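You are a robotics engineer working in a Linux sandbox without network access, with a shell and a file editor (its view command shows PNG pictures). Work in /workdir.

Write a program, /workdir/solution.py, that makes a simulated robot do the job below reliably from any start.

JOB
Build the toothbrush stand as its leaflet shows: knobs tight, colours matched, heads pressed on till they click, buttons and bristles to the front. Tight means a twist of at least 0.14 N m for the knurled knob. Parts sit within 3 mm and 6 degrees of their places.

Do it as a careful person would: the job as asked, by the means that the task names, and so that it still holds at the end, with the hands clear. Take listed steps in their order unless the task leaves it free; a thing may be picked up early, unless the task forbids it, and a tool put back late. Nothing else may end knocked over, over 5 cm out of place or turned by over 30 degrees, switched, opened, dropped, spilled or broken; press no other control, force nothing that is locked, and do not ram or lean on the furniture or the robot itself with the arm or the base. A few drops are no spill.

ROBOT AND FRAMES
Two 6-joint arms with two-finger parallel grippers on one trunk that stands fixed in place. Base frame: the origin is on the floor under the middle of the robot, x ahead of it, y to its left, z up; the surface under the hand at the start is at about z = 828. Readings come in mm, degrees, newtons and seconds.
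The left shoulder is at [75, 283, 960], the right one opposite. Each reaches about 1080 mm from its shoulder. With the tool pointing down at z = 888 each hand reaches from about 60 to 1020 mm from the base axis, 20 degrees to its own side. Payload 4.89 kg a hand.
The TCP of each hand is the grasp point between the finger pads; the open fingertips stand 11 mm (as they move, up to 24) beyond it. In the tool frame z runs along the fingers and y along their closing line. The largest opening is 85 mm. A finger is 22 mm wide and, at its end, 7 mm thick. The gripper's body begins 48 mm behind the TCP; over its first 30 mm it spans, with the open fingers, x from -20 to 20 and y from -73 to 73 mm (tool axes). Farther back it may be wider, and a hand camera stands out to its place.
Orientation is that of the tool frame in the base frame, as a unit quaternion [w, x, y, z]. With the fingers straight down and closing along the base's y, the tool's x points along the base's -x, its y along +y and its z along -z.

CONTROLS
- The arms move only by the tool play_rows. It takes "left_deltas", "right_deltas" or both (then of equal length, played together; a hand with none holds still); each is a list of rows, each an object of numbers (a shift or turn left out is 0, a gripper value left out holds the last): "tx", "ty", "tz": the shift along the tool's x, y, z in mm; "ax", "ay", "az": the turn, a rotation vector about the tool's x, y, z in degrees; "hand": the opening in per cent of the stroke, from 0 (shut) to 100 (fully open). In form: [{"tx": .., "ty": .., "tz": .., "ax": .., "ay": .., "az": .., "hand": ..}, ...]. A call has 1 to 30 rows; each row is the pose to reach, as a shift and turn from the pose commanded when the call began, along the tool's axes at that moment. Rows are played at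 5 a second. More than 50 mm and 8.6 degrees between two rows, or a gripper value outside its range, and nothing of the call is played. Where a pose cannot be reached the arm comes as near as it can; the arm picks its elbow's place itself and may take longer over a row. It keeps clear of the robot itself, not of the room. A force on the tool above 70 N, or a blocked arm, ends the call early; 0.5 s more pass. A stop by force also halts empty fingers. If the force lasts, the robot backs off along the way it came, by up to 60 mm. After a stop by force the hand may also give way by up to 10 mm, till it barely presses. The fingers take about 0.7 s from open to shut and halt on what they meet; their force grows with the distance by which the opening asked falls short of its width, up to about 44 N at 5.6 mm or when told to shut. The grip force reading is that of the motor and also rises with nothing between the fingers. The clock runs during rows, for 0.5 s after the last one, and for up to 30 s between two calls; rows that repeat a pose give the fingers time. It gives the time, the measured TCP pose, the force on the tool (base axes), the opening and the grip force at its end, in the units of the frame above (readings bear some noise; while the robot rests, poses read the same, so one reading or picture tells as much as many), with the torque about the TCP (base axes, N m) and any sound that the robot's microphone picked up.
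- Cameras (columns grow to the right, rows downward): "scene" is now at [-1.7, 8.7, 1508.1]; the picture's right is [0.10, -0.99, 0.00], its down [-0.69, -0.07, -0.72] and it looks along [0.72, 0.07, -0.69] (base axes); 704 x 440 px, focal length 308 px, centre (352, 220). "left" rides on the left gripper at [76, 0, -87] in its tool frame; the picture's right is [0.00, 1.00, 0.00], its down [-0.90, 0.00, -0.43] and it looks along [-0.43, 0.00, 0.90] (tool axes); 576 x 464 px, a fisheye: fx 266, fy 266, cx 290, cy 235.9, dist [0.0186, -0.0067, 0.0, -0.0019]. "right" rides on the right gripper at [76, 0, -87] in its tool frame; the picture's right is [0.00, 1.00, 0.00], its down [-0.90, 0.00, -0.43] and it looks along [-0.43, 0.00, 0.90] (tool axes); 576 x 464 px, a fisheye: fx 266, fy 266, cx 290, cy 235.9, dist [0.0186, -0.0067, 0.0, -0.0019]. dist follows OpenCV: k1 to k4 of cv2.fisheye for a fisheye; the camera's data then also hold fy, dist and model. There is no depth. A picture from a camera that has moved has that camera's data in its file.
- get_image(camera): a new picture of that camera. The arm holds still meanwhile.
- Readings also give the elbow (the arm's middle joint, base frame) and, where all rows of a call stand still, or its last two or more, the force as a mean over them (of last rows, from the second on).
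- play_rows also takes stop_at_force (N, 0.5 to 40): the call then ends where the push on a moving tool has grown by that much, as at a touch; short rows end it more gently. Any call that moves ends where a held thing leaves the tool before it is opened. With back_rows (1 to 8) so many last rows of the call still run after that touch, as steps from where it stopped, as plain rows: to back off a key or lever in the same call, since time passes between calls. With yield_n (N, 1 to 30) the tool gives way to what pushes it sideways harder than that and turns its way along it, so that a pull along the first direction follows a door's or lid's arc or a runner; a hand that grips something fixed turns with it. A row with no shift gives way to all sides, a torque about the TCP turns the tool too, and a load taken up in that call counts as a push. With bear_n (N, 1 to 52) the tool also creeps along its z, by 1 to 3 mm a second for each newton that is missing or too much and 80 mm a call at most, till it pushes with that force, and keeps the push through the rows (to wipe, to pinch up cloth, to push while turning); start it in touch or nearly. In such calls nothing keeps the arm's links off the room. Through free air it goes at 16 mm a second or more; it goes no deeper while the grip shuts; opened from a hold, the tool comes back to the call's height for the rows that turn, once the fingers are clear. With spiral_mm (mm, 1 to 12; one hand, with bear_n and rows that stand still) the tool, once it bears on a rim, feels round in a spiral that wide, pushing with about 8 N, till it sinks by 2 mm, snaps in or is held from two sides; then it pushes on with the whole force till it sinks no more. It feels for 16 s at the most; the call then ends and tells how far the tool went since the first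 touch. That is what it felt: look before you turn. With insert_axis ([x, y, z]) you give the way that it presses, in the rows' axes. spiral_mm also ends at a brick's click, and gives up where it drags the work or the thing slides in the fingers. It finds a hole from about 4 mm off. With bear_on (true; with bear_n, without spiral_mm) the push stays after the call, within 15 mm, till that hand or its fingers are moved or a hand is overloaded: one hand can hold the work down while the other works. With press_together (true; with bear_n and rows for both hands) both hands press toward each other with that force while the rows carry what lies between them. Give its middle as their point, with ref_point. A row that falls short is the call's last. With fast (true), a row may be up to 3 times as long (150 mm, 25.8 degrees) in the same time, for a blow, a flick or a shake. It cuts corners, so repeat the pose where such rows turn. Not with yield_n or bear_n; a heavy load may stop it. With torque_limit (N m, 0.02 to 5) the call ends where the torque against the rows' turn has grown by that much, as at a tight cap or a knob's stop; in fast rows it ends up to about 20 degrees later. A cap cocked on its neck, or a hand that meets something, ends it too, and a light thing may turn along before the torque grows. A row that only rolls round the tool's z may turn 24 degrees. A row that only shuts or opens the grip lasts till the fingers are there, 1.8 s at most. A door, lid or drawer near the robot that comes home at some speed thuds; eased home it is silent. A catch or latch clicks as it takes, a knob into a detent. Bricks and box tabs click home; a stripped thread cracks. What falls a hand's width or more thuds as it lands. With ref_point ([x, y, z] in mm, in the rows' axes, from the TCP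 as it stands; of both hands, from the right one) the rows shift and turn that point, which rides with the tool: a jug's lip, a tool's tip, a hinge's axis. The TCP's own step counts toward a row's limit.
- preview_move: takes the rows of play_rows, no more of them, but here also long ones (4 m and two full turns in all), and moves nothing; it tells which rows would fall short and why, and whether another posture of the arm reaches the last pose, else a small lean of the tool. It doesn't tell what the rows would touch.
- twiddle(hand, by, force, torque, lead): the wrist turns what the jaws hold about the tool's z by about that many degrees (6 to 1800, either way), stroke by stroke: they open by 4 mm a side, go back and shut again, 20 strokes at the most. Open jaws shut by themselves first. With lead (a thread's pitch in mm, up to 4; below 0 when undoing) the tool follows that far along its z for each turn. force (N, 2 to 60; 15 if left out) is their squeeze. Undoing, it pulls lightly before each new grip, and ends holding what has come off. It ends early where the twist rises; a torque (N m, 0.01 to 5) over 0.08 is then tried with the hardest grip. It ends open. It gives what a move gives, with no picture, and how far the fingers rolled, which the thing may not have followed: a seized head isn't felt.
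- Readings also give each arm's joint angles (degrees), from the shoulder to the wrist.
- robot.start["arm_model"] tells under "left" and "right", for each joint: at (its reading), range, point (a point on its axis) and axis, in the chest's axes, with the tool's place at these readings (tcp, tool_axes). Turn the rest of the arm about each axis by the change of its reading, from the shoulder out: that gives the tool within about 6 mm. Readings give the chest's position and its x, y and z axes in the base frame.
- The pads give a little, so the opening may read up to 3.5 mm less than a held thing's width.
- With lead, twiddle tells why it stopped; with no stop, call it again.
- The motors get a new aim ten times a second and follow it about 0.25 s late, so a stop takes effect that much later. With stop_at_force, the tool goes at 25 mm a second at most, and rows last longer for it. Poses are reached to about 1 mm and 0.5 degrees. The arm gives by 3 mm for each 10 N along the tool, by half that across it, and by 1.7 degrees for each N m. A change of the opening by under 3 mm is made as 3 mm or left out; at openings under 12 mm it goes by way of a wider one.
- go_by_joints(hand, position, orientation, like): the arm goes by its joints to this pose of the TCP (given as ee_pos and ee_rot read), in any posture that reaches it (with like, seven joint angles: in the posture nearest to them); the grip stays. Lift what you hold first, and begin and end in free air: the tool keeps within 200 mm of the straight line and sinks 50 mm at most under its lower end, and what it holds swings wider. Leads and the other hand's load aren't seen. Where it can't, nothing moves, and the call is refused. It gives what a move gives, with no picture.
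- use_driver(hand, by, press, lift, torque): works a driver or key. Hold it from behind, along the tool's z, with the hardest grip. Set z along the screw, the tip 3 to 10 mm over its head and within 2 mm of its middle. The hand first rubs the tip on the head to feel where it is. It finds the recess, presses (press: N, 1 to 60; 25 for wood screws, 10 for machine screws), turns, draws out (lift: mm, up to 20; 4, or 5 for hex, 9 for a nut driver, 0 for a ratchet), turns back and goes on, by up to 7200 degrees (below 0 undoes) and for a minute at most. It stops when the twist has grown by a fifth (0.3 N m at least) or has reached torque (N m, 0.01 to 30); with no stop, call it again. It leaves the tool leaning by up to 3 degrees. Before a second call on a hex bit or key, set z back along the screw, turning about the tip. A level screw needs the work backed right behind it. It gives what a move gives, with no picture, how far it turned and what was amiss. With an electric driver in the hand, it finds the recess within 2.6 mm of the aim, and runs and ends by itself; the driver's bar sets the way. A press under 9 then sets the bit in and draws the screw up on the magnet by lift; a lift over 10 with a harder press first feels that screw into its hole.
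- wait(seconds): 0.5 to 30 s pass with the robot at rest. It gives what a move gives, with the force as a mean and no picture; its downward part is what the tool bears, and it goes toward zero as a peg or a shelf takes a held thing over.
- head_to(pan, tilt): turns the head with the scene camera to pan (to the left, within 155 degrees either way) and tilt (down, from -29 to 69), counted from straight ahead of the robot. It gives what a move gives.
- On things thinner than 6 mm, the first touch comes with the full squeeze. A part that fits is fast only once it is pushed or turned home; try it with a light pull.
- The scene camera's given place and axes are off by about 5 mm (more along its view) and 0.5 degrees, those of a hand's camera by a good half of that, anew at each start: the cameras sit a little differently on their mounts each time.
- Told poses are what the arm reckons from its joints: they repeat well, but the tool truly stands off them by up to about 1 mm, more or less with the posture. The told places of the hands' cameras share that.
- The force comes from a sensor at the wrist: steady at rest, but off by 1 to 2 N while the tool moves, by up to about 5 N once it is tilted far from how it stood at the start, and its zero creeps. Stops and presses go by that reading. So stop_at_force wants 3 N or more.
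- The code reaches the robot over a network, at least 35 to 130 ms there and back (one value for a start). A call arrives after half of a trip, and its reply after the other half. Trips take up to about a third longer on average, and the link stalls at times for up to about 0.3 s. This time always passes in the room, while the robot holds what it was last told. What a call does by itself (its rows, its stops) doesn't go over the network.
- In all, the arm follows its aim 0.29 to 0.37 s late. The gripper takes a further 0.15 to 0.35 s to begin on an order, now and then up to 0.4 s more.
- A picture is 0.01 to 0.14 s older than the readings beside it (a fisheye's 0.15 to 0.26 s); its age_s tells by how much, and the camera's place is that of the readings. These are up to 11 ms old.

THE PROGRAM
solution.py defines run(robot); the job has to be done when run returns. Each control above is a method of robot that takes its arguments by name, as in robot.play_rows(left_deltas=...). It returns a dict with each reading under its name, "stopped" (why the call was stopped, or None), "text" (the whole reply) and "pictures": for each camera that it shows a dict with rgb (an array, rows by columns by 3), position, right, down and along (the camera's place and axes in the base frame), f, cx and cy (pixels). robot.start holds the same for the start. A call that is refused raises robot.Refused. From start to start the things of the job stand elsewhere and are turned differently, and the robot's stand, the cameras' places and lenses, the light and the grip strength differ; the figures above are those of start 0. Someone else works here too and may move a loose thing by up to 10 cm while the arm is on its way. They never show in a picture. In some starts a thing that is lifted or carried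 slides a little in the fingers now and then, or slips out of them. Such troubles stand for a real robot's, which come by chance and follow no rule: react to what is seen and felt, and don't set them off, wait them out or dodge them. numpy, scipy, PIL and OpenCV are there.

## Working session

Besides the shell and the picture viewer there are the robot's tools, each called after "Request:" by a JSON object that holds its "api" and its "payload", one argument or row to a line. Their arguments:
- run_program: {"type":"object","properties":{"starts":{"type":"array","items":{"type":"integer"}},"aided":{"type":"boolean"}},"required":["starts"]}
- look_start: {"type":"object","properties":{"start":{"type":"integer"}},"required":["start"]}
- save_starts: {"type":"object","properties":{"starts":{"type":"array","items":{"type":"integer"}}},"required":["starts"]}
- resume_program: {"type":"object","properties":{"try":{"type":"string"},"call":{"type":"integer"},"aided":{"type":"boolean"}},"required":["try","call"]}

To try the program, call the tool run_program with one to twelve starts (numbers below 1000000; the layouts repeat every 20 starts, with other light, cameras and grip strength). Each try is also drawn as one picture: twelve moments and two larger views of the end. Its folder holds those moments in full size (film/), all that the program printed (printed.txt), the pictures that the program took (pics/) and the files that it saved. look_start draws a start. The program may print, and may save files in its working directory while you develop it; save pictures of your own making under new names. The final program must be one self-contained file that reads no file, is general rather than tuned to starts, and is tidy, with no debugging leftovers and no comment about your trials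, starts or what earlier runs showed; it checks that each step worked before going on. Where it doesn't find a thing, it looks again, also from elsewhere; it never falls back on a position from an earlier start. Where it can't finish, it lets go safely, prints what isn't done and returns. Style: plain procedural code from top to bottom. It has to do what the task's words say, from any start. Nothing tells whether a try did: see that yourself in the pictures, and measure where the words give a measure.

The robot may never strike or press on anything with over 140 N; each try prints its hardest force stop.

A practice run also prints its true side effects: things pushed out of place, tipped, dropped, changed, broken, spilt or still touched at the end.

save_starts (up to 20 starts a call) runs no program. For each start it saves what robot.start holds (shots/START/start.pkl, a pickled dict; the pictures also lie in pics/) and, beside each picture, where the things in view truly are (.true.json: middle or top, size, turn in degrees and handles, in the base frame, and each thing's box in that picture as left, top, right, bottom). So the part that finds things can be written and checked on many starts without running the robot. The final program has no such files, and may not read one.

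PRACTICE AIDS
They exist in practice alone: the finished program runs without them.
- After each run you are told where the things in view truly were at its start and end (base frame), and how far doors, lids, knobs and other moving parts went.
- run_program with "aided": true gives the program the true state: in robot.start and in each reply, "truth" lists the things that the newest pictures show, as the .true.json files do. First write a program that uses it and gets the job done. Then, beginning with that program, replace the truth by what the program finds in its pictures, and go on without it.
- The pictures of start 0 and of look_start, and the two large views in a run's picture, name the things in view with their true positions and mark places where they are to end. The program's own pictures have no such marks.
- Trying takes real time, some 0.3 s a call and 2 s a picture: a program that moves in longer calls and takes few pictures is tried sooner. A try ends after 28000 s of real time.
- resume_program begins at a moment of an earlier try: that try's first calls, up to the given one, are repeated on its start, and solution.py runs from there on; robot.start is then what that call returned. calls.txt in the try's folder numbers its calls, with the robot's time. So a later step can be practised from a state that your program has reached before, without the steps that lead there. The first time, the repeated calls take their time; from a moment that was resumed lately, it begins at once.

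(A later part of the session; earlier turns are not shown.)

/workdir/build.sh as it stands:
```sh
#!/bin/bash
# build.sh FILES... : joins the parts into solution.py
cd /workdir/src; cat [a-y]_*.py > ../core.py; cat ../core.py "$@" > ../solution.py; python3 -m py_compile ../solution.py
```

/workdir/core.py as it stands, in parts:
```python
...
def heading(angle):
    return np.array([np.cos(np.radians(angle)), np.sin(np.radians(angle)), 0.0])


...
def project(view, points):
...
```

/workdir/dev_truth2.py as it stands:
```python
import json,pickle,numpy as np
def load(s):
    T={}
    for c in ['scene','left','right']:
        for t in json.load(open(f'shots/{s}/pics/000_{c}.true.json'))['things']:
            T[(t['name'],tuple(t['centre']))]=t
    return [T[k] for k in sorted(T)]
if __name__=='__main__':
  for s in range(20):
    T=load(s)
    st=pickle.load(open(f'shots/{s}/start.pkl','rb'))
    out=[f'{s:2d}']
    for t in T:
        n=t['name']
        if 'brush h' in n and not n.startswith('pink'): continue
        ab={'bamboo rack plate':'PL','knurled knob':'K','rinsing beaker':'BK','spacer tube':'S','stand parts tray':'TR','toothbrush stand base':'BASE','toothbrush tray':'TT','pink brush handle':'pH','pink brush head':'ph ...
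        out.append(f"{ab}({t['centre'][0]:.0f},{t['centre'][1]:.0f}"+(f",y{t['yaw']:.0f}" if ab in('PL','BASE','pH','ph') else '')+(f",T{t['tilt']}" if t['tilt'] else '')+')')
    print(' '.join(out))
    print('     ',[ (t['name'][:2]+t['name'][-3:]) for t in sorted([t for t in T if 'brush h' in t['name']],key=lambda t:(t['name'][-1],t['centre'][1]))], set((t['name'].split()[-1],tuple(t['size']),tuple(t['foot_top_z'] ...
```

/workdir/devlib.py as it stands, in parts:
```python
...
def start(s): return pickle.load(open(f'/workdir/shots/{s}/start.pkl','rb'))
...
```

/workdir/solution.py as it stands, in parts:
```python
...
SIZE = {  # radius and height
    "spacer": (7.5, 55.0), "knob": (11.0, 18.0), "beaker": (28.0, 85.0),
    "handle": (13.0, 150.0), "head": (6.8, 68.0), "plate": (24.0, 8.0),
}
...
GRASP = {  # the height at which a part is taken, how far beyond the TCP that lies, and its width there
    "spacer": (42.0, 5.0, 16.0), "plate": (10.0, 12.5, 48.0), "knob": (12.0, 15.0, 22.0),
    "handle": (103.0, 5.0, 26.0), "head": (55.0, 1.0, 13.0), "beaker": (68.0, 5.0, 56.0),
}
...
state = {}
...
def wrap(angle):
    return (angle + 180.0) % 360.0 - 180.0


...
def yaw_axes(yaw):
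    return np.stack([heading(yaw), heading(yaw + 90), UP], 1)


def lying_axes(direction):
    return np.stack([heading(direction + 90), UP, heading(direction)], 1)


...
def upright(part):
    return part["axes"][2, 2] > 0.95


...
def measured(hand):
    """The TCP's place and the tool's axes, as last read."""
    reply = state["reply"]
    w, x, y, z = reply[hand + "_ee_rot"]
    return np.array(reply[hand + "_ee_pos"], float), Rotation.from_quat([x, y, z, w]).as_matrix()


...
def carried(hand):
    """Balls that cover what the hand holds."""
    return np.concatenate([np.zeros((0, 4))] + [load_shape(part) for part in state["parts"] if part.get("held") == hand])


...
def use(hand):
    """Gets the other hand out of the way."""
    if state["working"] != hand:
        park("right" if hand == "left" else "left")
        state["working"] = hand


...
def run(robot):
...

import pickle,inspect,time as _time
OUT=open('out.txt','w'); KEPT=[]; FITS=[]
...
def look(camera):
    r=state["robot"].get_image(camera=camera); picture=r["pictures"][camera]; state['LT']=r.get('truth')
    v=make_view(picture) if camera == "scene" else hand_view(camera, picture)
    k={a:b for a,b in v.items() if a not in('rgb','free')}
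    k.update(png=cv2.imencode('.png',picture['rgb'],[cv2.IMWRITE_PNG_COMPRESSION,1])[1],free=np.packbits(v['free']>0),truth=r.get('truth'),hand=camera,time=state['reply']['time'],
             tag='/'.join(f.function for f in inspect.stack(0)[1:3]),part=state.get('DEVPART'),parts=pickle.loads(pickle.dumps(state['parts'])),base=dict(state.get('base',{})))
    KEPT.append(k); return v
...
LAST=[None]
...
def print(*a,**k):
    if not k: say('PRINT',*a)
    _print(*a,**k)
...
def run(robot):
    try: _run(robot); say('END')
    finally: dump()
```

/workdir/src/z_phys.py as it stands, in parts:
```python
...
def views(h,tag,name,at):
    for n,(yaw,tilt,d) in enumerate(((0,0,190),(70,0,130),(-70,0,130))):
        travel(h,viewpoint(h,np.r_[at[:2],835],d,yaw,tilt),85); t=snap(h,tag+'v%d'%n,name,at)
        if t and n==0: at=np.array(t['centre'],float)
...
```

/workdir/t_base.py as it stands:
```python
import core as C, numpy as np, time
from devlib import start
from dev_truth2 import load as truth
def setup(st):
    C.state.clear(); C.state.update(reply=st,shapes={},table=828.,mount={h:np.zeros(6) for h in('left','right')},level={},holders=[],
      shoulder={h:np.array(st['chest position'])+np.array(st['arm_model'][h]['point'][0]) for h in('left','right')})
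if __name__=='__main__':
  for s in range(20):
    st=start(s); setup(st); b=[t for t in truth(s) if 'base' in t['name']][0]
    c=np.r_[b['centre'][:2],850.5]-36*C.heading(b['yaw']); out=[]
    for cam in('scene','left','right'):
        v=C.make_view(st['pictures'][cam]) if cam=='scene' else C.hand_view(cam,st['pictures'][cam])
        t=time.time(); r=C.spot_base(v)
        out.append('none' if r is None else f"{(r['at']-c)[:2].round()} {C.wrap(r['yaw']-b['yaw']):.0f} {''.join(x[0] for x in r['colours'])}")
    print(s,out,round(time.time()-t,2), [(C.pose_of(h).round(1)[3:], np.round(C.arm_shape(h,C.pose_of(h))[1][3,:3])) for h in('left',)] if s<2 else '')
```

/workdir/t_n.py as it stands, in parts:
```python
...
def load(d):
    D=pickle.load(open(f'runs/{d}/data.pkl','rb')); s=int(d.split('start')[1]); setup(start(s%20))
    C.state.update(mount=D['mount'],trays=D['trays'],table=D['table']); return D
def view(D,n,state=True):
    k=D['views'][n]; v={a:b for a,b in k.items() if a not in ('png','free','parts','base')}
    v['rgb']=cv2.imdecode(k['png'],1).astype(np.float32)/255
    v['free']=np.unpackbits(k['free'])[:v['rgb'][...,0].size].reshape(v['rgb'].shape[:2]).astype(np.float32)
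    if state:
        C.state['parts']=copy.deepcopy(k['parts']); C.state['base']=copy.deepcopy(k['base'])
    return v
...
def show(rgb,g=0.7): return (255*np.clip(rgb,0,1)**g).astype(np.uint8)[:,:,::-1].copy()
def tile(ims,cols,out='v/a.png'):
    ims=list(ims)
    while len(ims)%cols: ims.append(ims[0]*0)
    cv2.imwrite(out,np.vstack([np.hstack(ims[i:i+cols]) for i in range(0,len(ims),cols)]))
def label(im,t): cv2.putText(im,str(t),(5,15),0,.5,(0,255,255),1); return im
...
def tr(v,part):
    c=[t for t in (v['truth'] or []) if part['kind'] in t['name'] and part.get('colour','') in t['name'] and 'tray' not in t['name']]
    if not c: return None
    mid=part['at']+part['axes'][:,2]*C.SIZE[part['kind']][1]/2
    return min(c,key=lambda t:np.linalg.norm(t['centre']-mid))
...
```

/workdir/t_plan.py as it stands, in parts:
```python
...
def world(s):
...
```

```bash
cd /workdir && sed -i 's/^import pickle,inspect,time as _time/import pickle,inspect as _insp,time as _time/; s/in inspect.stack(0)/in _insp.stack(0)/' src/dev.txt && ./build.sh dev.txt && cat > t_mock.py <<'EOF'
"""Kinematic mock: exercises the control flow of solution.py (perception stubbed) to catch Python errors."""
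import sys,os,numpy as np,copy,importlib.util
from scipy.spatial.transform import Rotation as R
from devlib import start
import t_plan, core
s=int(sys.argv[1]); P=float(sys.argv[2]); rng=np.random.default_rng(s)
t_plan.world(s); W=copy.deepcopy({k:core.state[k] for k in('base','parts','trays','holders')}); st=start(s)
spec=importlib.util.spec_from_file_location('sol','solution.py'); S=importlib.util.module_from_spec(spec)
os.makedirs('/tmp/mock',exist_ok=True); spec.loader.exec_module(S); S.OUT=open('/tmp/mock/out.txt','w'); os.chdir('/tmp/mock')
class Robot:
    class Refused(Exception): pass
    def __init__(s):
        s.start=st; s.r=dict(st); s.yaw={'left':0.,'right':0.}
    def out(s,stopped=None,text=''): s.r.update(stopped=stopped,text=text,time=s.r['time']+1); return dict(s.r)
    def play_rows(s,**k):
        h='left' if 'left_deltas' in k else 'right'; rows=k[h+'_deltas']; assert 1<=len(rows)<=30
        p,A=S.measured(h); prev=np.zeros(6); stopped=None
        for row in rows:
            v=np.array([row.get(c,0) for c in('tx','ty','tz','ax','ay','az')]); d=v-prev
            assert np.linalg.norm(d[:3])<=50.01,d
            dr=np.degrees((R.from_rotvec(prev[3:],degrees=True).inv()*R.from_rotvec(v[3:],degrees=True)).magnitude())
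            assert dr<=8.61 or (dr<=24.01 and not np.any(v[:5])),(dr,v); prev=v
            B=A@R.from_rotvec(v[3:],degrees=True).as_matrix(); s.yaw[h]+=S.wrap(np.degrees(np.arctan2(-B[0,1],B[1,1]))-s.yaw[h])
            if 'hand' in row:
                assert 0<=row['hand']<=100; o=row['hand']*.85; part=S.state['parts'][S.state.get('DEVPART') or 0]
                s.r[h+'_opening']=S.GRASP[part['kind']][2]-.4 if o<20.5 and (o==0 or part['kind']=='knob') else o
        x,y,z,w=R.from_matrix(B).as_quat(); s.r[h+'_ee_pos']=p+A@v[:3]; s.r[h+'_ee_rot']=[w,x,y,z]
        s.r[h+'_joint angles']=[0]*6+[s.yaw[h]*(1 if h=='left' else -1)]
        if len(S.carried(h)) and len(rows)>6 and 'stop_at_force' not in k and rng.random()<P: s.r[h+'_opening']=0; stopped='held thing left'
        return s.out(stopped,'heard: snap' if rng.random()<.3 else '')
    def twiddle(s,**k): return s.out(None,'rose to the torque asked for')
    def wait(s,**k): return s.out()
    def get_image(s,camera): return dict(s.r,pictures=st['pictures'])
def survey():
    S.state.update(base=W['base'],trays=W['trays'],holders=W['holders']); S.use('left'); pool=list(W['parts'])
    for p in S.state['parts']:
        q=[q for q in pool if q['kind']==p['kind'] and q.get('colour')==p.get('colour')][0]; pool=[x for x in pool if x is not q]; p.update(q)
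S.survey=survey
real=S.fit_outline
def fo(views,outline,at,axes,*a):
    real(views[:1],outline,at,axes,*a); ok=rng.random()>P; S.LAST[0]=at
    return at,axes,.8*ok,80*ok
S.fit_outline=fo
ru,rl=S.find_upright,S.find_lying
def fu(views,part,near,spread):
    ru(views[:1],dict(part),near,min(spread,25))
    if part.get('lost'):
        if 'at' not in part:
            if part.get('fallen') and part['kind']!='plate' and not part.get('was') : return False
            part.update(at=np.r_[part['last seen'][:2] if part['kind']!='plate' else (640,0),828.],axes=S.yaw_axes(-70)); part['was']=False
        return S.upright(part)
    return rng.random()>P
def fl(views,part,near,spread):
    rl(views[:1],dict(part,axes=np.eye(3)),near,25)
    if 'at' not in part: part.update(at=np.array([640,30,828+S.SIZE[part['kind']][0]]),axes=S.lying_axes(rng.uniform(0,360)),was=True)
    return True
S.find_upright,S.find_lying=fu,fl
S.run(Robot())
EOF
for a in "0 0" "5 0.06" "18 0.1" "13 0.15"; do (timeout 550 python3 t_mock.py $a > /tmp/mock_${a% *}.txt 2>&1 &) ; done; sleep 100; tail -n 14 /tmp/mock_*.txt
```

```text
==> /tmp/mock_0.txt <==
The stand is built.

==> /tmp/mock_13.txt <==
Mishap: the left hand was stopped: held thing left
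Mishap: the green head is not seen to be home
Mishap: the beaker is not where it was
Mishap: the beaker is not seen to be home
The stand is built.

==> /tmp/mock_18.txt <==
Mishap: the spacer is not seen to be home
Mishap: the spacer is not seen to be home
Mishap: the spacer is not seen to be home
Mishap: the knob is not where it was
Mishap: the right hand was stopped: held thing left
Mishap: the blue handle is not where it was
Mishap: the orange head is not where it was
Mishap: the pink head is not where it was
The stand is built.

==> /tmp/mock_5.txt <==
Mishap: the left hand was stopped: held thing left
Mishap: the spacer is not seen to be home
Mishap: the knob is not seen to be home
Mishap: the pink handle is not seen to be home
Mishap: the right hand was stopped: held thing left
The stand is built.
```

```bash
cd /workdir && rm -f out.txt
```

```text
(no output)
```

Request:
{"api": "run_program", "payload": {
  "starts": [2,5,13,18],
  "aided": true
}}

```text
start 2: the program ran to its end; ended at 662 s after 329 calls; force stops 0; side effects: none; picture: runs/013_start2/film.png
truly, at the start (base frame, mm): toothbrush stand base middle [778.0, 24.0, 876.0], turned -88.0 degrees; spacer tube middle [696.0, 456.0, 859.0], turned -92.0 degrees; spacer tube middle [777.0, 463.0, 859.0], turned -164.0 degrees; bamboo rack plate middle [835.0, 358.0, 850.0], turned -88.0 degrees; rinsing beaker middle [713.0, 313.0, 874.0], turned -47.0 degrees; blue brush handle middle [810.0, -336.0, 907.0], turned -92.0 degrees; pink brush handle middle [813.0, -212.0, 907.0], turned -92.0 degrees; green brush handle middle [808.0, -398.0, 907.0], turned -92.0 degrees; orange brush handle middle [812.0, -274.0, 907.0], turned -92.0 degrees; knurled knob middle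 [714.0, 383.0, 841.0], turned -88.0 degrees; knurled knob middle [769.0, 385.0, 841.0], turned -88.0 degrees; blue brush head middle [715.0, -271.0, 866.0], turned -92.0 degrees; pink brush head middle [711.0, -395.0, 866.0], turned -92.0 degrees; green brush head middle [717.0, -209.0, 866.0], turned -92.0 degrees; orange brush head middle [713.0, -333.0, 866.0], turned -92.0 degrees; toothbrush tray middle [761.0, -304.0, 841.0], turned -92.0 degrees
truly, at the end (base frame, mm): toothbrush stand base middle [778.0, 24.0, 876.0], turned -88.0 degrees; spacer tube middle [780.0, -46.0, 877.0], turned -105.0 degrees; spacer tube middle [775.0, 166.0, 877.0], turned 165.0 degrees; bamboo rack plate middle [777.0, 60.0, 909.0], turned -89.0 degrees; rinsing beaker middle [713.0, 313.0, 874.0], turned -47.0 degrees; blue brush handle middle [810.0, -336.0, 907.0], turned -92.0 degrees; pink brush handle middle [813.0, -212.0, 907.0], turned -92.0 degrees; green brush handle middle [808.0, -398.0, 907.0], turned -92.0 degrees; orange brush handle middle [812.0, -274.0, 907.0], turned -92.0 degrees; knurled knob middle [714.0, 383.0, 841.0], turned -88.0 degrees; knurled knob middle [828.0, 315.0, 841.0], turned -110.0 degrees; blue brush head middle [715.0, -271.0, 866.0], turned -92.0 degrees; pink brush head middle [711.0, -395.0, 866.0], turned -92.0 degrees; green brush head middle [717.0, -209.0, 866.0], turned -92.0 degrees; orange brush head middle [713.0, -333.0, 866.0], turned -92.0 degrees
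Mishap: the knob is not where it was
Mishap: the left hand was stopped: stopped in row 7 (left hand): the force on the tool changed by as much as was asked; the commanded pose now lies on the row's line, as far along as the tool got
Mishap: the left hand was stopped: stopped in row 7 (left hand): the force on the tool changed by as much as was asked; the commanded pose now lies on the row's line, as far along as the tool got
Mishap: the left hand was stopped: stopped in row 6 (left hand): the force on the tool changed by as much as was asked; the commanded pose now lies on the row's line, as far along as the tool got
Mishap: the left hand was stopped: stopped in row 7 (left hand): the force on the tool changed by as much as was asked; the commanded pose now lies on the row's line, as far along as the tool got
Mishap: the left hand was stopped: stopped in row 6 (left hand): the force on the tool changed by as much as was asked; the commanded pose now lies on the row's line, as far along as the tool got
Mishap: the left hand was stopped: stopped in row 7 (left hand): the force on the tool changed by as much as was asked; the commanded pose now lies on the row's line, as far along as the tool got
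Mishap: the left hand was stopped: stopped in row 6 (left hand): the force on the tool changed by as much as was asked; the commanded pose now lies on the row's line, as far along as the tool got
Mishap: the left hand was stopped: stopped in row 7 (left hand): the force on the tool changed by as much as was asked; the commanded pose now lies on the row's line, as far along as the tool got
Mishap: the left hand was stopped: stopped in row 6 (left hand): the force on the tool changed by as much as was asked; the commanded pose now lies on the row's line, as far along as the tool got
Mishap: the left hand was stopped: stopped in row 7 (left hand): the force on the tool changed by as much as was asked; the commanded pose now lies on the row's line, as far along as the tool got
Mishap: the left hand was stopped: stopped in row 7 (left hand): the force on the tool changed by as much as was asked; the commanded pose now lies on the row's line, as far along as the tool got
Not done: knob, knob, blue handle, pink handle, green handle, orange handle, blue head, pink head, green head, orange head, beaker

start 5: the program ran to its end; ended at 819 s after 381 calls; force stops 0; side effects: none; picture: runs/013_start5/film.png
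truly, at the start (base frame, mm): toothbrush stand base middle [764.0, 83.0, 876.0], turned 80.0 degrees; spacer tube middle [689.0, 491.0, 859.0], turned -87.0 degrees; spacer tube middle [758.0, 470.0, 859.0], turned 120.0 degrees; bamboo rack plate middle [813.0, 408.0, 850.0], turned -87.0 degrees; rinsing beaker middle [694.0, 362.0, 874.0], turned 88.0 degrees; blue brush handle middle [814.0, -271.0, 907.0], turned -90.0 degrees; pink brush handle middle [814.0, -147.0, 907.0], turned -90.0 degrees; green brush handle middle [814.0, -333.0, 907.0], turned -90.0 degrees; orange brush handle middle [814.0, -209.0, 907.0], turned -90.0 degrees; knurled knob middle [692.0, 431.0, 841.0], turned -87.0 degrees; knurled knob middle [739.0, 429.0, 841.0], turned -105.0 degrees; blue brush head middle [717.0, -209.0, 866.0], turned -90.0 degrees; pink brush head middle [717.0, -333.0, 866.0], turned -90.0 degrees; green brush head middle [717.0, -147.0, 866.0], turned -90.0 degrees; orange brush head middle [717.0, -271.0, 866.0], turned -90.0 degrees; stand parts tray middle [748.0, 404.0, 837.0], turned -87.0 degrees
truly, at the end (base frame, mm): toothbrush stand base middle [764.0, 83.0, 876.0], turned 80.0 degrees; spacer tube middle [776.0, 152.0, 877.0], turned -57.0 degrees; spacer tube middle [741.0, -57.0, 877.0], turned 122.0 degrees; bamboo rack plate middle [759.0, 47.0, 909.0], turned -99.0 degrees; rinsing beaker middle [784.0, 204.0, 892.0], turned 43.0 degrees; blue brush handle middle [747.0, -20.0, 925.0], turned 81.0 degrees; pink brush handle middle [754.0, 24.0, 925.0], turned 81.0 degrees; green brush handle middle [762.0, 69.0, 925.0], turned 81.0 degrees; orange brush handle middle [769.0, 113.0, 925.0], turned 81.0 degrees; knurled knob middle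 [741.0, -57.0, 922.0], turned -73.0 degrees; knurled knob middle [776.0, 152.0, 922.0], turned -122.0 degrees; blue brush head middle [749.0, -20.0, 1014.0], turned 80.0 degrees; pink brush head middle [756.0, 24.0, 1014.0], turned 81.0 degrees; green brush head middle [764.0, 68.0, 1014.0], turned 81.0 degrees; orange brush head middle [771.0, 113.0, 1014.0], turned 81.0 degrees
Mishap: the knob is not seen to be home
Mishap: the orange head is not where it was
The stand is built.

start 13: the program ran to its end; ended at 439 s after 213 calls; force stops 1, the hardest at 71 N; side effects: spectacles was pushed out of place; picture: runs/013_start13/film.png
truly, at the start (base frame, mm): toothbrush stand base middle [738.0, 121.0, 876.0], turned -86.0 degrees; spacer tube middle [647.0, 439.0, 859.0], turned 85.0 degrees; spacer tube middle [632.0, 546.0, 860.0], turned 157.0 degrees; bamboo rack plate middle [795.0, 460.0, 850.0], turned -90.0 degrees; rinsing beaker middle [690.0, 365.0, 874.0], turned -132.0 degrees; blue brush handle middle [748.0, -241.0, 907.0], turned -94.0 degrees; pink brush handle middle [756.0, -117.0, 907.0], turned -94.0 degrees; green brush handle middle [745.0, -303.0, 907.0], turned -94.0 degrees; orange brush handle middle [752.0, -179.0, 907.0], turned -94.0 degrees; knurled knob middle [675.0, 490.0, 841.0], turned -90.0 degrees; knurled knob middle [730.0, 490.0, 841.0], turned -90.0 degrees; blue brush head middle [656.0, -173.0, 866.0], turned -94.0 degrees; pink brush head middle [648.0, -297.0, 866.0], turned -94.0 degrees; green brush head middle [659.0, -111.0, 866.0], turned -94.0 degrees; orange brush head middle [652.0, -235.0, 866.0], turned -94.0 degrees; toothbrush tray middle [700.0, -207.0, 841.0], turned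 -94.0 degrees
truly, at the end (base frame, mm): toothbrush stand base middle [839.0, 76.0, 876.0], turned -126.0 degrees; spacer tube middle [942.0, 183.0, 857.0], turned 63.0 degrees; spacer tube middle [640.0, 18.0, 867.0], turned -87.0 degrees; bamboo rack plate middle [817.0, 471.0, 832.0], turned -87.0 degrees; rinsing beaker middle [944.0, 317.0, 856.0], turned 108.0 degrees; blue brush handle middle [748.0, -241.0, 907.0], turned -94.0 degrees; pink brush handle middle [756.0, -117.0, 907.0], turned -94.0 degrees; green brush handle middle [745.0, -303.0, 907.0], turned -94.0 degrees; orange brush handle middle [752.0, -179.0, 907.0], turned -94.0 degrees; knurled knob middle [892.0, 279.0, 837.0], turned 157.0 degrees; knurled knob middle [886.0, 320.0, 837.0], turned -127.0 degrees; blue brush head middle [656.0, -173.0, 866.0], turned -94.0 degrees; pink brush head middle [648.0, -297.0, 866.0], turned -94.0 degrees; green brush head middle [659.0, -111.0, 866.0], turned -94.0 degrees; orange brush head middle [652.0, -235.0, 866.0], turned -94.0 degrees
truly, parts that move: battery tester test button slides from 0 (shut) to 3 (open) mm: -0 at the start, -0 to -0 on the way, -0 at the end; ultraviolet box start button slides from 0 (shut) to 3 (open) mm: -0 at the start, -0 to -0 on the way, -0 at the end; ultraviolet box lid turns from 0 (shut) to 100 (open) degrees: -0 at the start, -0 to -0 on the way, -0 at the end; soap dispenser pump slides from 0 (shut) to 14 (open) mm: -0 at the start, -0 to -0 on the way, -0 at the end
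Mishap: the left hand was stopped: stopped in row 9 (left hand): the force on the tool passed its limit at 71 N (the readings are from after the stop); the commanded pose is now the measured one
Mishap: the left hand was stopped: stopped in row 11 (left hand): the held thing left the tool; the commanded pose is now the measured one
Not done: spacer, spacer, plate, knob, knob, blue handle, pink handle, green handle, orange handle, blue head, pink head, green head, orange head, beaker

start 18: the program ran to its end; ended at 785 s after 368 calls; force stops 0; side effects: none; picture: runs/013_start18/film.png
truly, at the start (base frame, mm): toothbrush stand base middle [729.0, -23.0, 876.0], turned 100.0 degrees; spacer tube middle [639.0, 404.0, 859.0], turned -44.0 degrees; spacer tube middle [681.0, 366.0, 859.0], turned 43.0 degrees; bamboo rack plate middle [730.0, 296.0, 850.0], turned -95.0 degrees; rinsing beaker middle [617.0, 245.0, 874.0], turned -50.0 degrees; blue brush handle middle [710.0, -376.0, 907.0], turned -93.0 degrees; pink brush handle middle [717.0, -252.0, 907.0], turned -93.0 degrees; green brush handle middle [706.0, -438.0, 907.0], turned -93.0 degrees; orange brush handle middle [713.0, -314.0, 907.0], turned -93.0 degrees; knurled knob middle [613.0, 336.0, 841.0], turned -95.0 degrees; knurled knob middle [668.0, 332.0, 841.0], turned -95.0 degrees; blue brush head middle [616.0, -308.0, 866.0], turned -93.0 degrees; pink brush head middle [609.0, -432.0, 866.0], turned -93.0 degrees; green brush head middle [620.0, -246.0, 866.0], turned -93.0 degrees; orange brush head middle [613.0, -370.0, 866.0], turned -93.0 degrees; stand parts tray middle [665.0, 302.0, 837.0], turned -95.0 degrees
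truly, at the end (base frame, mm): toothbrush stand base middle [728.0, -23.0, 876.0], turned 100.0 degrees; spacer tube middle [716.0, 46.0, 877.0], turned -45.0 degrees; spacer tube middle [754.0, -163.0, 877.0], turned 44.0 degrees; bamboo rack plate middle [735.0, -58.0, 909.0], turned -80.0 degrees; rinsing beaker middle [706.0, 98.0, 897.0], turned -81.0 degrees; blue brush handle middle [747.0, -124.0, 925.0], turned 100.0 degrees; pink brush handle middle [739.0, -80.0, 925.0], turned 101.0 degrees; green brush handle middle [730.0, -36.0, 925.0], turned 100.0 degrees; orange brush handle middle [722.0, 9.0, 925.0], turned 100.0 degrees; knurled knob middle [754.0, -163.0, 922.0], turned -112.0 degrees; knurled knob middle [716.0, 46.0, 922.0], turned -95.0 degrees; blue brush head middle [749.0, -124.0, 1014.0], turned 100.0 degrees; pink brush head middle [741.0, -80.0, 1014.0], turned 100.0 degrees; green brush head middle [732.0, -36.0, 1014.0], turned 100.0 degrees; orange brush head middle [724.0, 9.0, 1014.0], turned 100.0 degrees; toothbrush tray middle [661.0, -342.0, 841.0], turned -93.0 degrees
Mishap: the beaker is not seen to be home
The stand is built.
```

```bash
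cd /workdir; cut -c1-230 runs/013_start13/out.txt | sed -n '14,60p'
```

```text
  81.7  find beaker True [690.0, 365.6, 831.3] err [-0.0, 0.6, -0.2] yaw 42.0 lean 0.0/0 0.71(162) v23
  81.7  find spacer True [647.1, 440.0, 831.3] err [0.1, 1.0, -0.2] yaw -175.0 lean 0.0/0 0.85(123) v23
  81.7  find spacer True [631.2, 547.1, 831.3] err [-0.8, 1.1, -1.2] yaw 113.0 lean 0.0/0 0.20(29) 0.26(37) 0.83(119) v23
  81.7  find knob True [675.0, 490.8, 831.3] err [0.0, 0.8, -0.7] yaw 0.0 lean 0.0/0 0.90(55) v23
  81.7  find knob True [729.6, 490.6, 831.3] err [-0.4, 0.6, -0.7] yaw -0.0 lean 0.0/0 0.96(55) v23
  81.7 INSTALL spacer -106.0 cpu 6
  81.7  plan ('left', [631.0, 547.0, 878.0, -0.0, 0.0], 0, [728.0, 264.0, 850.0], 0)
  84.9  find spacer True [631.8, 546.9, 831.3] err [-0.2, 0.9, -1.2] yaw 113.0 lean 0.0/0 0.98(47) v24
  84.9  find beaker True [690.8, 365.0, 831.3] err [0.8, -0.0, -0.2] yaw 42.0 lean 0.0/0 0.71(54) v24
  90.0  took True [632.4, 546.7, 878.3, 0.1, -0.3] F=[0.7, -0.2, 0.1] op=15.9
  96.3  stand False [736.0, 158.2, 849.8] -85.71 0.00(0)
  98.8     > play_rows ['heard: thud']
  98.8  stand False [736.0, 158.2, 849.8] -85.71 0.00(0)
 101.9  stand True [861.0, 106.0, 849.8] -125.86 0.00(0) 0.54(207)
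 104.6     > play_rows ['left hand out of reach, approached as far as the arm can: row 9 (row 9: joint 3 at its end (1 is at the shoulder); short by 8.0 mm and 2.0 degrees)', 'stops so far: 1, the hardest at 71 N', 'stopped in row
 104.6   ! travel the left hand was stopped: stopped in row 9 (left hand): the force on the tool passed its limit at 71 N (the readings are from after the stop); the commanded pose is now the measured one 
 104.6 PRINT Mishap: the left hand was stopped: stopped in row 9 (left hand): the force on the tool passed its limit at 71 N (the readings are from after the stop); the commanded pose is now the measured one
 104.6 RECOVER [887.3, 167.3, 1037.5, 9.8, -5.2] F=[3.9, 1.8, 3.4] op=12.8
 106.1     > wait ['stops so far: 1, the hardest at 71 N']
 107.5     > play_rows ['stops so far: 1, the hardest at 71 N']
 110.2     > play_rows ['stops so far: 1, the hardest at 71 N', 'stopped in row 11 (left hand): the held thing left the tool; the commanded pose is now the measured one']
 110.2   ! travel the left hand was stopped: stopped in row 11 (left hand): the held thing left the tool; the commanded pose is now the measured one 
 110.2 PRINT Mishap: the left hand was stopped: stopped in row 11 (left hand): the held thing left the tool; the commanded pose is now the measured one
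 110.2 RECOVER [665.7, 4.1, 905.6, 14.6, -0.9] F=[0.6, 0.2, 0.3] op=0.0
 111.8     > wait ['stops so far: 1, the hardest at 71 N']
 113.5     > play_rows ['stops so far: 1, the hardest at 71 N']
 115.5     > play_rows ['stops so far: 1, the hardest at 71 N']
 117.4     > play_rows ['stops so far: 1, the hardest at 71 N']
 120.7     > play_rows ['stops so far: 1, the hardest at 71 N']
 125.2     > play_rows ['stops so far: 1, the hardest at 71 N']
 125.2  find spacer True [646.8, 22.6, 827.3] err [6.8, 4.6, -12.2] yaw 11.5 lean 0.0/6 0.50(72) v30
 131.6     > play_rows ['stops so far: 1, the hardest at 71 N']
 135.4     > play_rows ['stops so far: 1, the hardest at 71 N']
 138.5     > play_rows ['stops so far: 1, the hardest at 71 N']
 141.6     > play_rows ['stops so far: 1, the hardest at 71 N']
 145.5     > play_rows ['stops so far: 1, the hardest at 71 N']
 145.5  find spacer False [646.8, 22.6, 827.3] err [6.8, 4.6, -12.2] yaw 11.5 lean 0.0/6  v35
 145.5  lying spacer False [646.8, 22.6, 827.3]  err [6.8, 4.6, -12.2] yaw 11.5 lean 0.0/6  v35
 145.5  examined False err [6.8, 4.6, -12.2] yaw 11.5 lean 0.0/6 [-0.0, 0.0, 1.0]
 150.7     > play_rows ['stops so far: 1, the hardest at 71 N']
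 154.0     > play_rows ['stops so far: 1, the hardest at 71 N']
 158.4     > play_rows ['stops so far: 1, the hardest at 71 N']
 158.4  find spacer False 0.0  0.21(30) v38
 158.4  lying spacer True [608.5, -128.1, 838.8] [0.1, 0.99, 0.0] err [-28.6, -118.7, -28.2] yaw -99.0 lean 90.0/6  v38
 166.5     > play_rows ['stops so far: 1, the hardest at 71 N']
 170.4     > play_rows ['stops so far: 1, the hardest at 71 N']
 173.4     > play_rows ['stops so far: 1, the hardest at 71 N']
```

View /workdir/runs/013_start13/film.png

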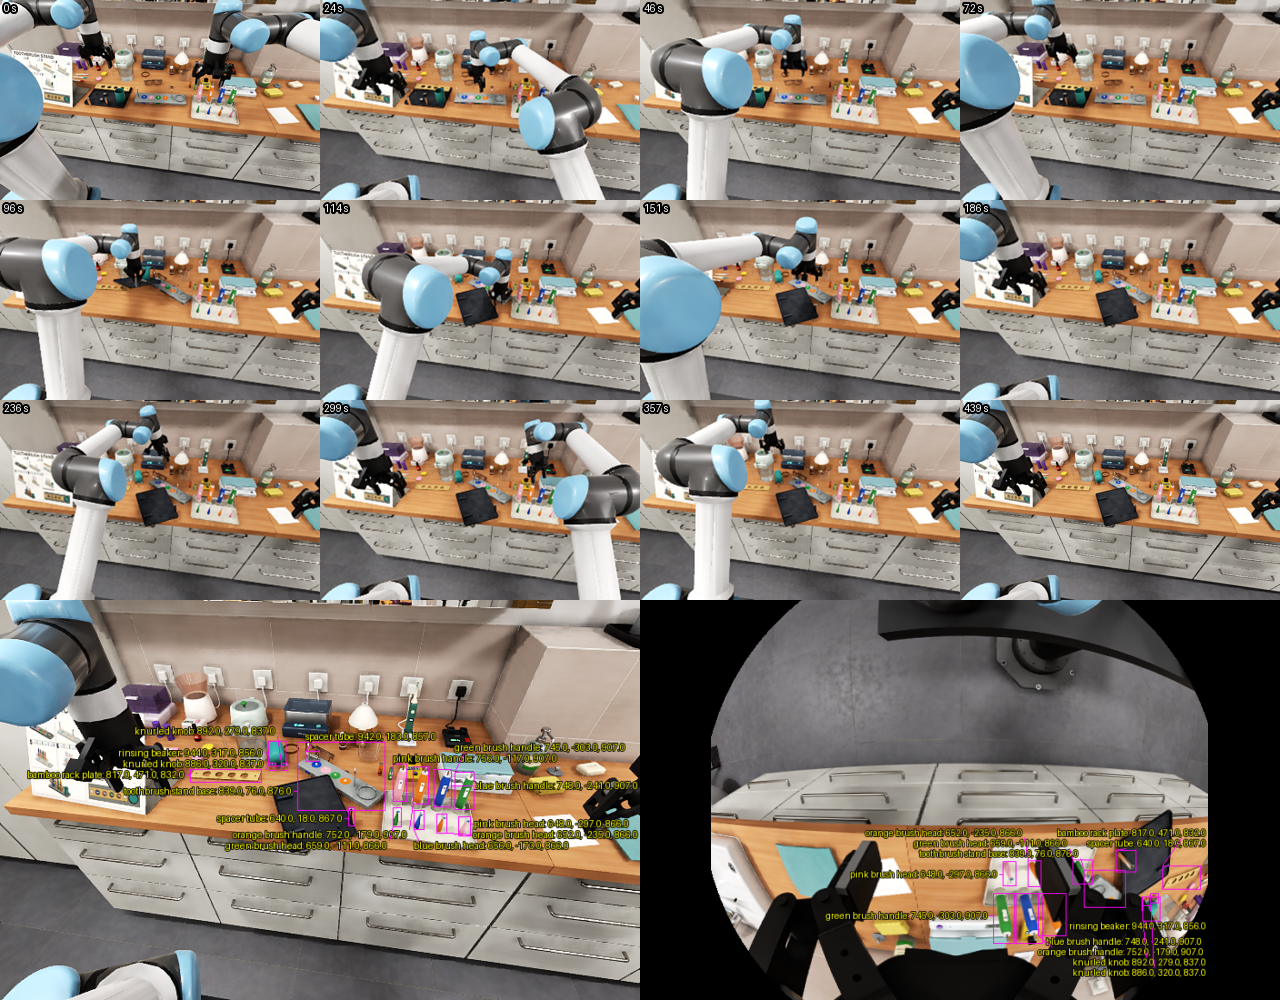

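```bash
cd /workdir && cat > t_x.py <<'EOF'
from t_n import *
D=load('013_start13'); ims=[]
for n in (21,22,23,24,25):
    v=view(D,n); p=C.project(v,np.array([632,546,850.]) if n<25 else v['tool'][0]-C.UP*30).astype(int)
    im=show(v['rgb'],.55); im=cv2.copyMakeBorder(im,80,80,80,80,0)[p[1]:p[1]+160,p[0]:p[0]+160]; ims.append(label(cv2.resize(im,None,fx=2.5,fy=2.5,interpolation=cv2.INTER_CUBIC),n))
tile(ims,3)
print(D['trays'])
T=D['trays']['left']; print((np.array([632,546,0])-T['at'])@C.yaw_axes(T['yaw']))
EOF
python3 t_x.py; grep -n "" runs/013_start13/calls.txt | sed -n '48,62p' | cut -c1-250
python3 - <<'EOF'
import numpy as np, core as C
from dev_truth2 import load
for s in range(20):
    T=load(s); pl=[t for t in T if 'plate' in t['name']][0]; tr=[t for t in T if 'parts tray' in t['name']]
    c=np.r_[pl['centre'][:2],828]-65*C.heading(pl['yaw']+90) if not tr else tr[0]['centre']
    print(s,bool(tr),[ (np.round((np.array(t['centre'])-c)@C.yaw_axes(pl['yaw']))[:2].tolist(),t['centre'][2]) for t in T if 'spacer' in t['name']])
EOF
```

```text
{'right': {'at': array([ 703.67962288, -206.75948795,  827.98000765]), 'yaw': -94.0}, 'left': {'at': array([729.71421286, 459.27206981, 827.32494458]), 'yaw': -90.0, 'room': np.float64(168.0)}}
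[ -86.72793019  -97.71421286 -827.32494458]
48:48 77.9 s get_image
49:49 81.7 s play_rows
50:50 81.7 s get_image
51:51 84.9 s play_rows
52:52 85.0 s get_image
53:53 88.2 s play_rows
54:54 90.0 s play_rows
55:55 91.9 s play_rows
56:56 96.3 s play_rows
57:57 96.4 s get_image
58:58 98.8 s play_rows
59:59 98.8 s get_image
60:60 101.9 s play_rows
61:61 102.0 s get_image
62:62 104.6 s play_rows
0 True [([2.0, -51.0], 859.0), ([-112.0, -36.0], 859.0)]
1 True [([15.0, -26.0], 859.0), ([-65.0, -9.0], 859.0)]
2 False [([-103.0, -70.0], 859.0), ([-107.0, 11.0], 859.0)]
3 False [([-70.0, -86.0], 859.0), ([-103.0, -29.0], 859.0)]
4 True [([-116.0, -89.0], 859.0), ([-100.0, -28.0], 859.0)]
5 True [([-90.0, -54.0], 859.0), ([-65.0, 13.0], 859.0)]
6 True [([-65.0, -88.0], 859.0), ([17.0, -70.0], 859.0)]
7 True [([-106.0, -57.0], 859.0), ([36.0, -6.0], 859.0)]
8 False [([9.0, -80.0], 859.0), ([-120.0, -62.0], 859.0)]
9 True [([-72.0, -88.0], 859.0), ([-69.0, -40.0], 859.0)]
10 True [([-62.0, -86.0], 859.0), ([-117.0, 6.0], 859.0)]
11 False [([-96.0, -88.0], 859.0), ([-110.0, -39.0], 859.0)]
12 False [([25.0, -19.0], 859.0), ([62.0, 9.0], 859.0)]
13 False [([-86.0, -98.0], 860.0), ([21.0, -83.0], 859.0)]
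14 False [([83.0, -87.0], 859.0), ([-79.0, -60.0], 859.0)]
15 False [([9.0, -83.0], 859.0), ([-106.0, -74.0], 859.0)]
16 False [([-109.0, -25.0], 859.0), ([6.0, 12.0], 859.0)]
17 True [([-91.0, -55.0], 859.0), ([5.0, 3.0], 859.0)]
18 True [([-99.0, -35.0], 859.0), ([-65.0, 10.0], 859.0)]
19 False [([5.0, -74.0], 859.0), ([119.0, -75.0], 859.0)]
```

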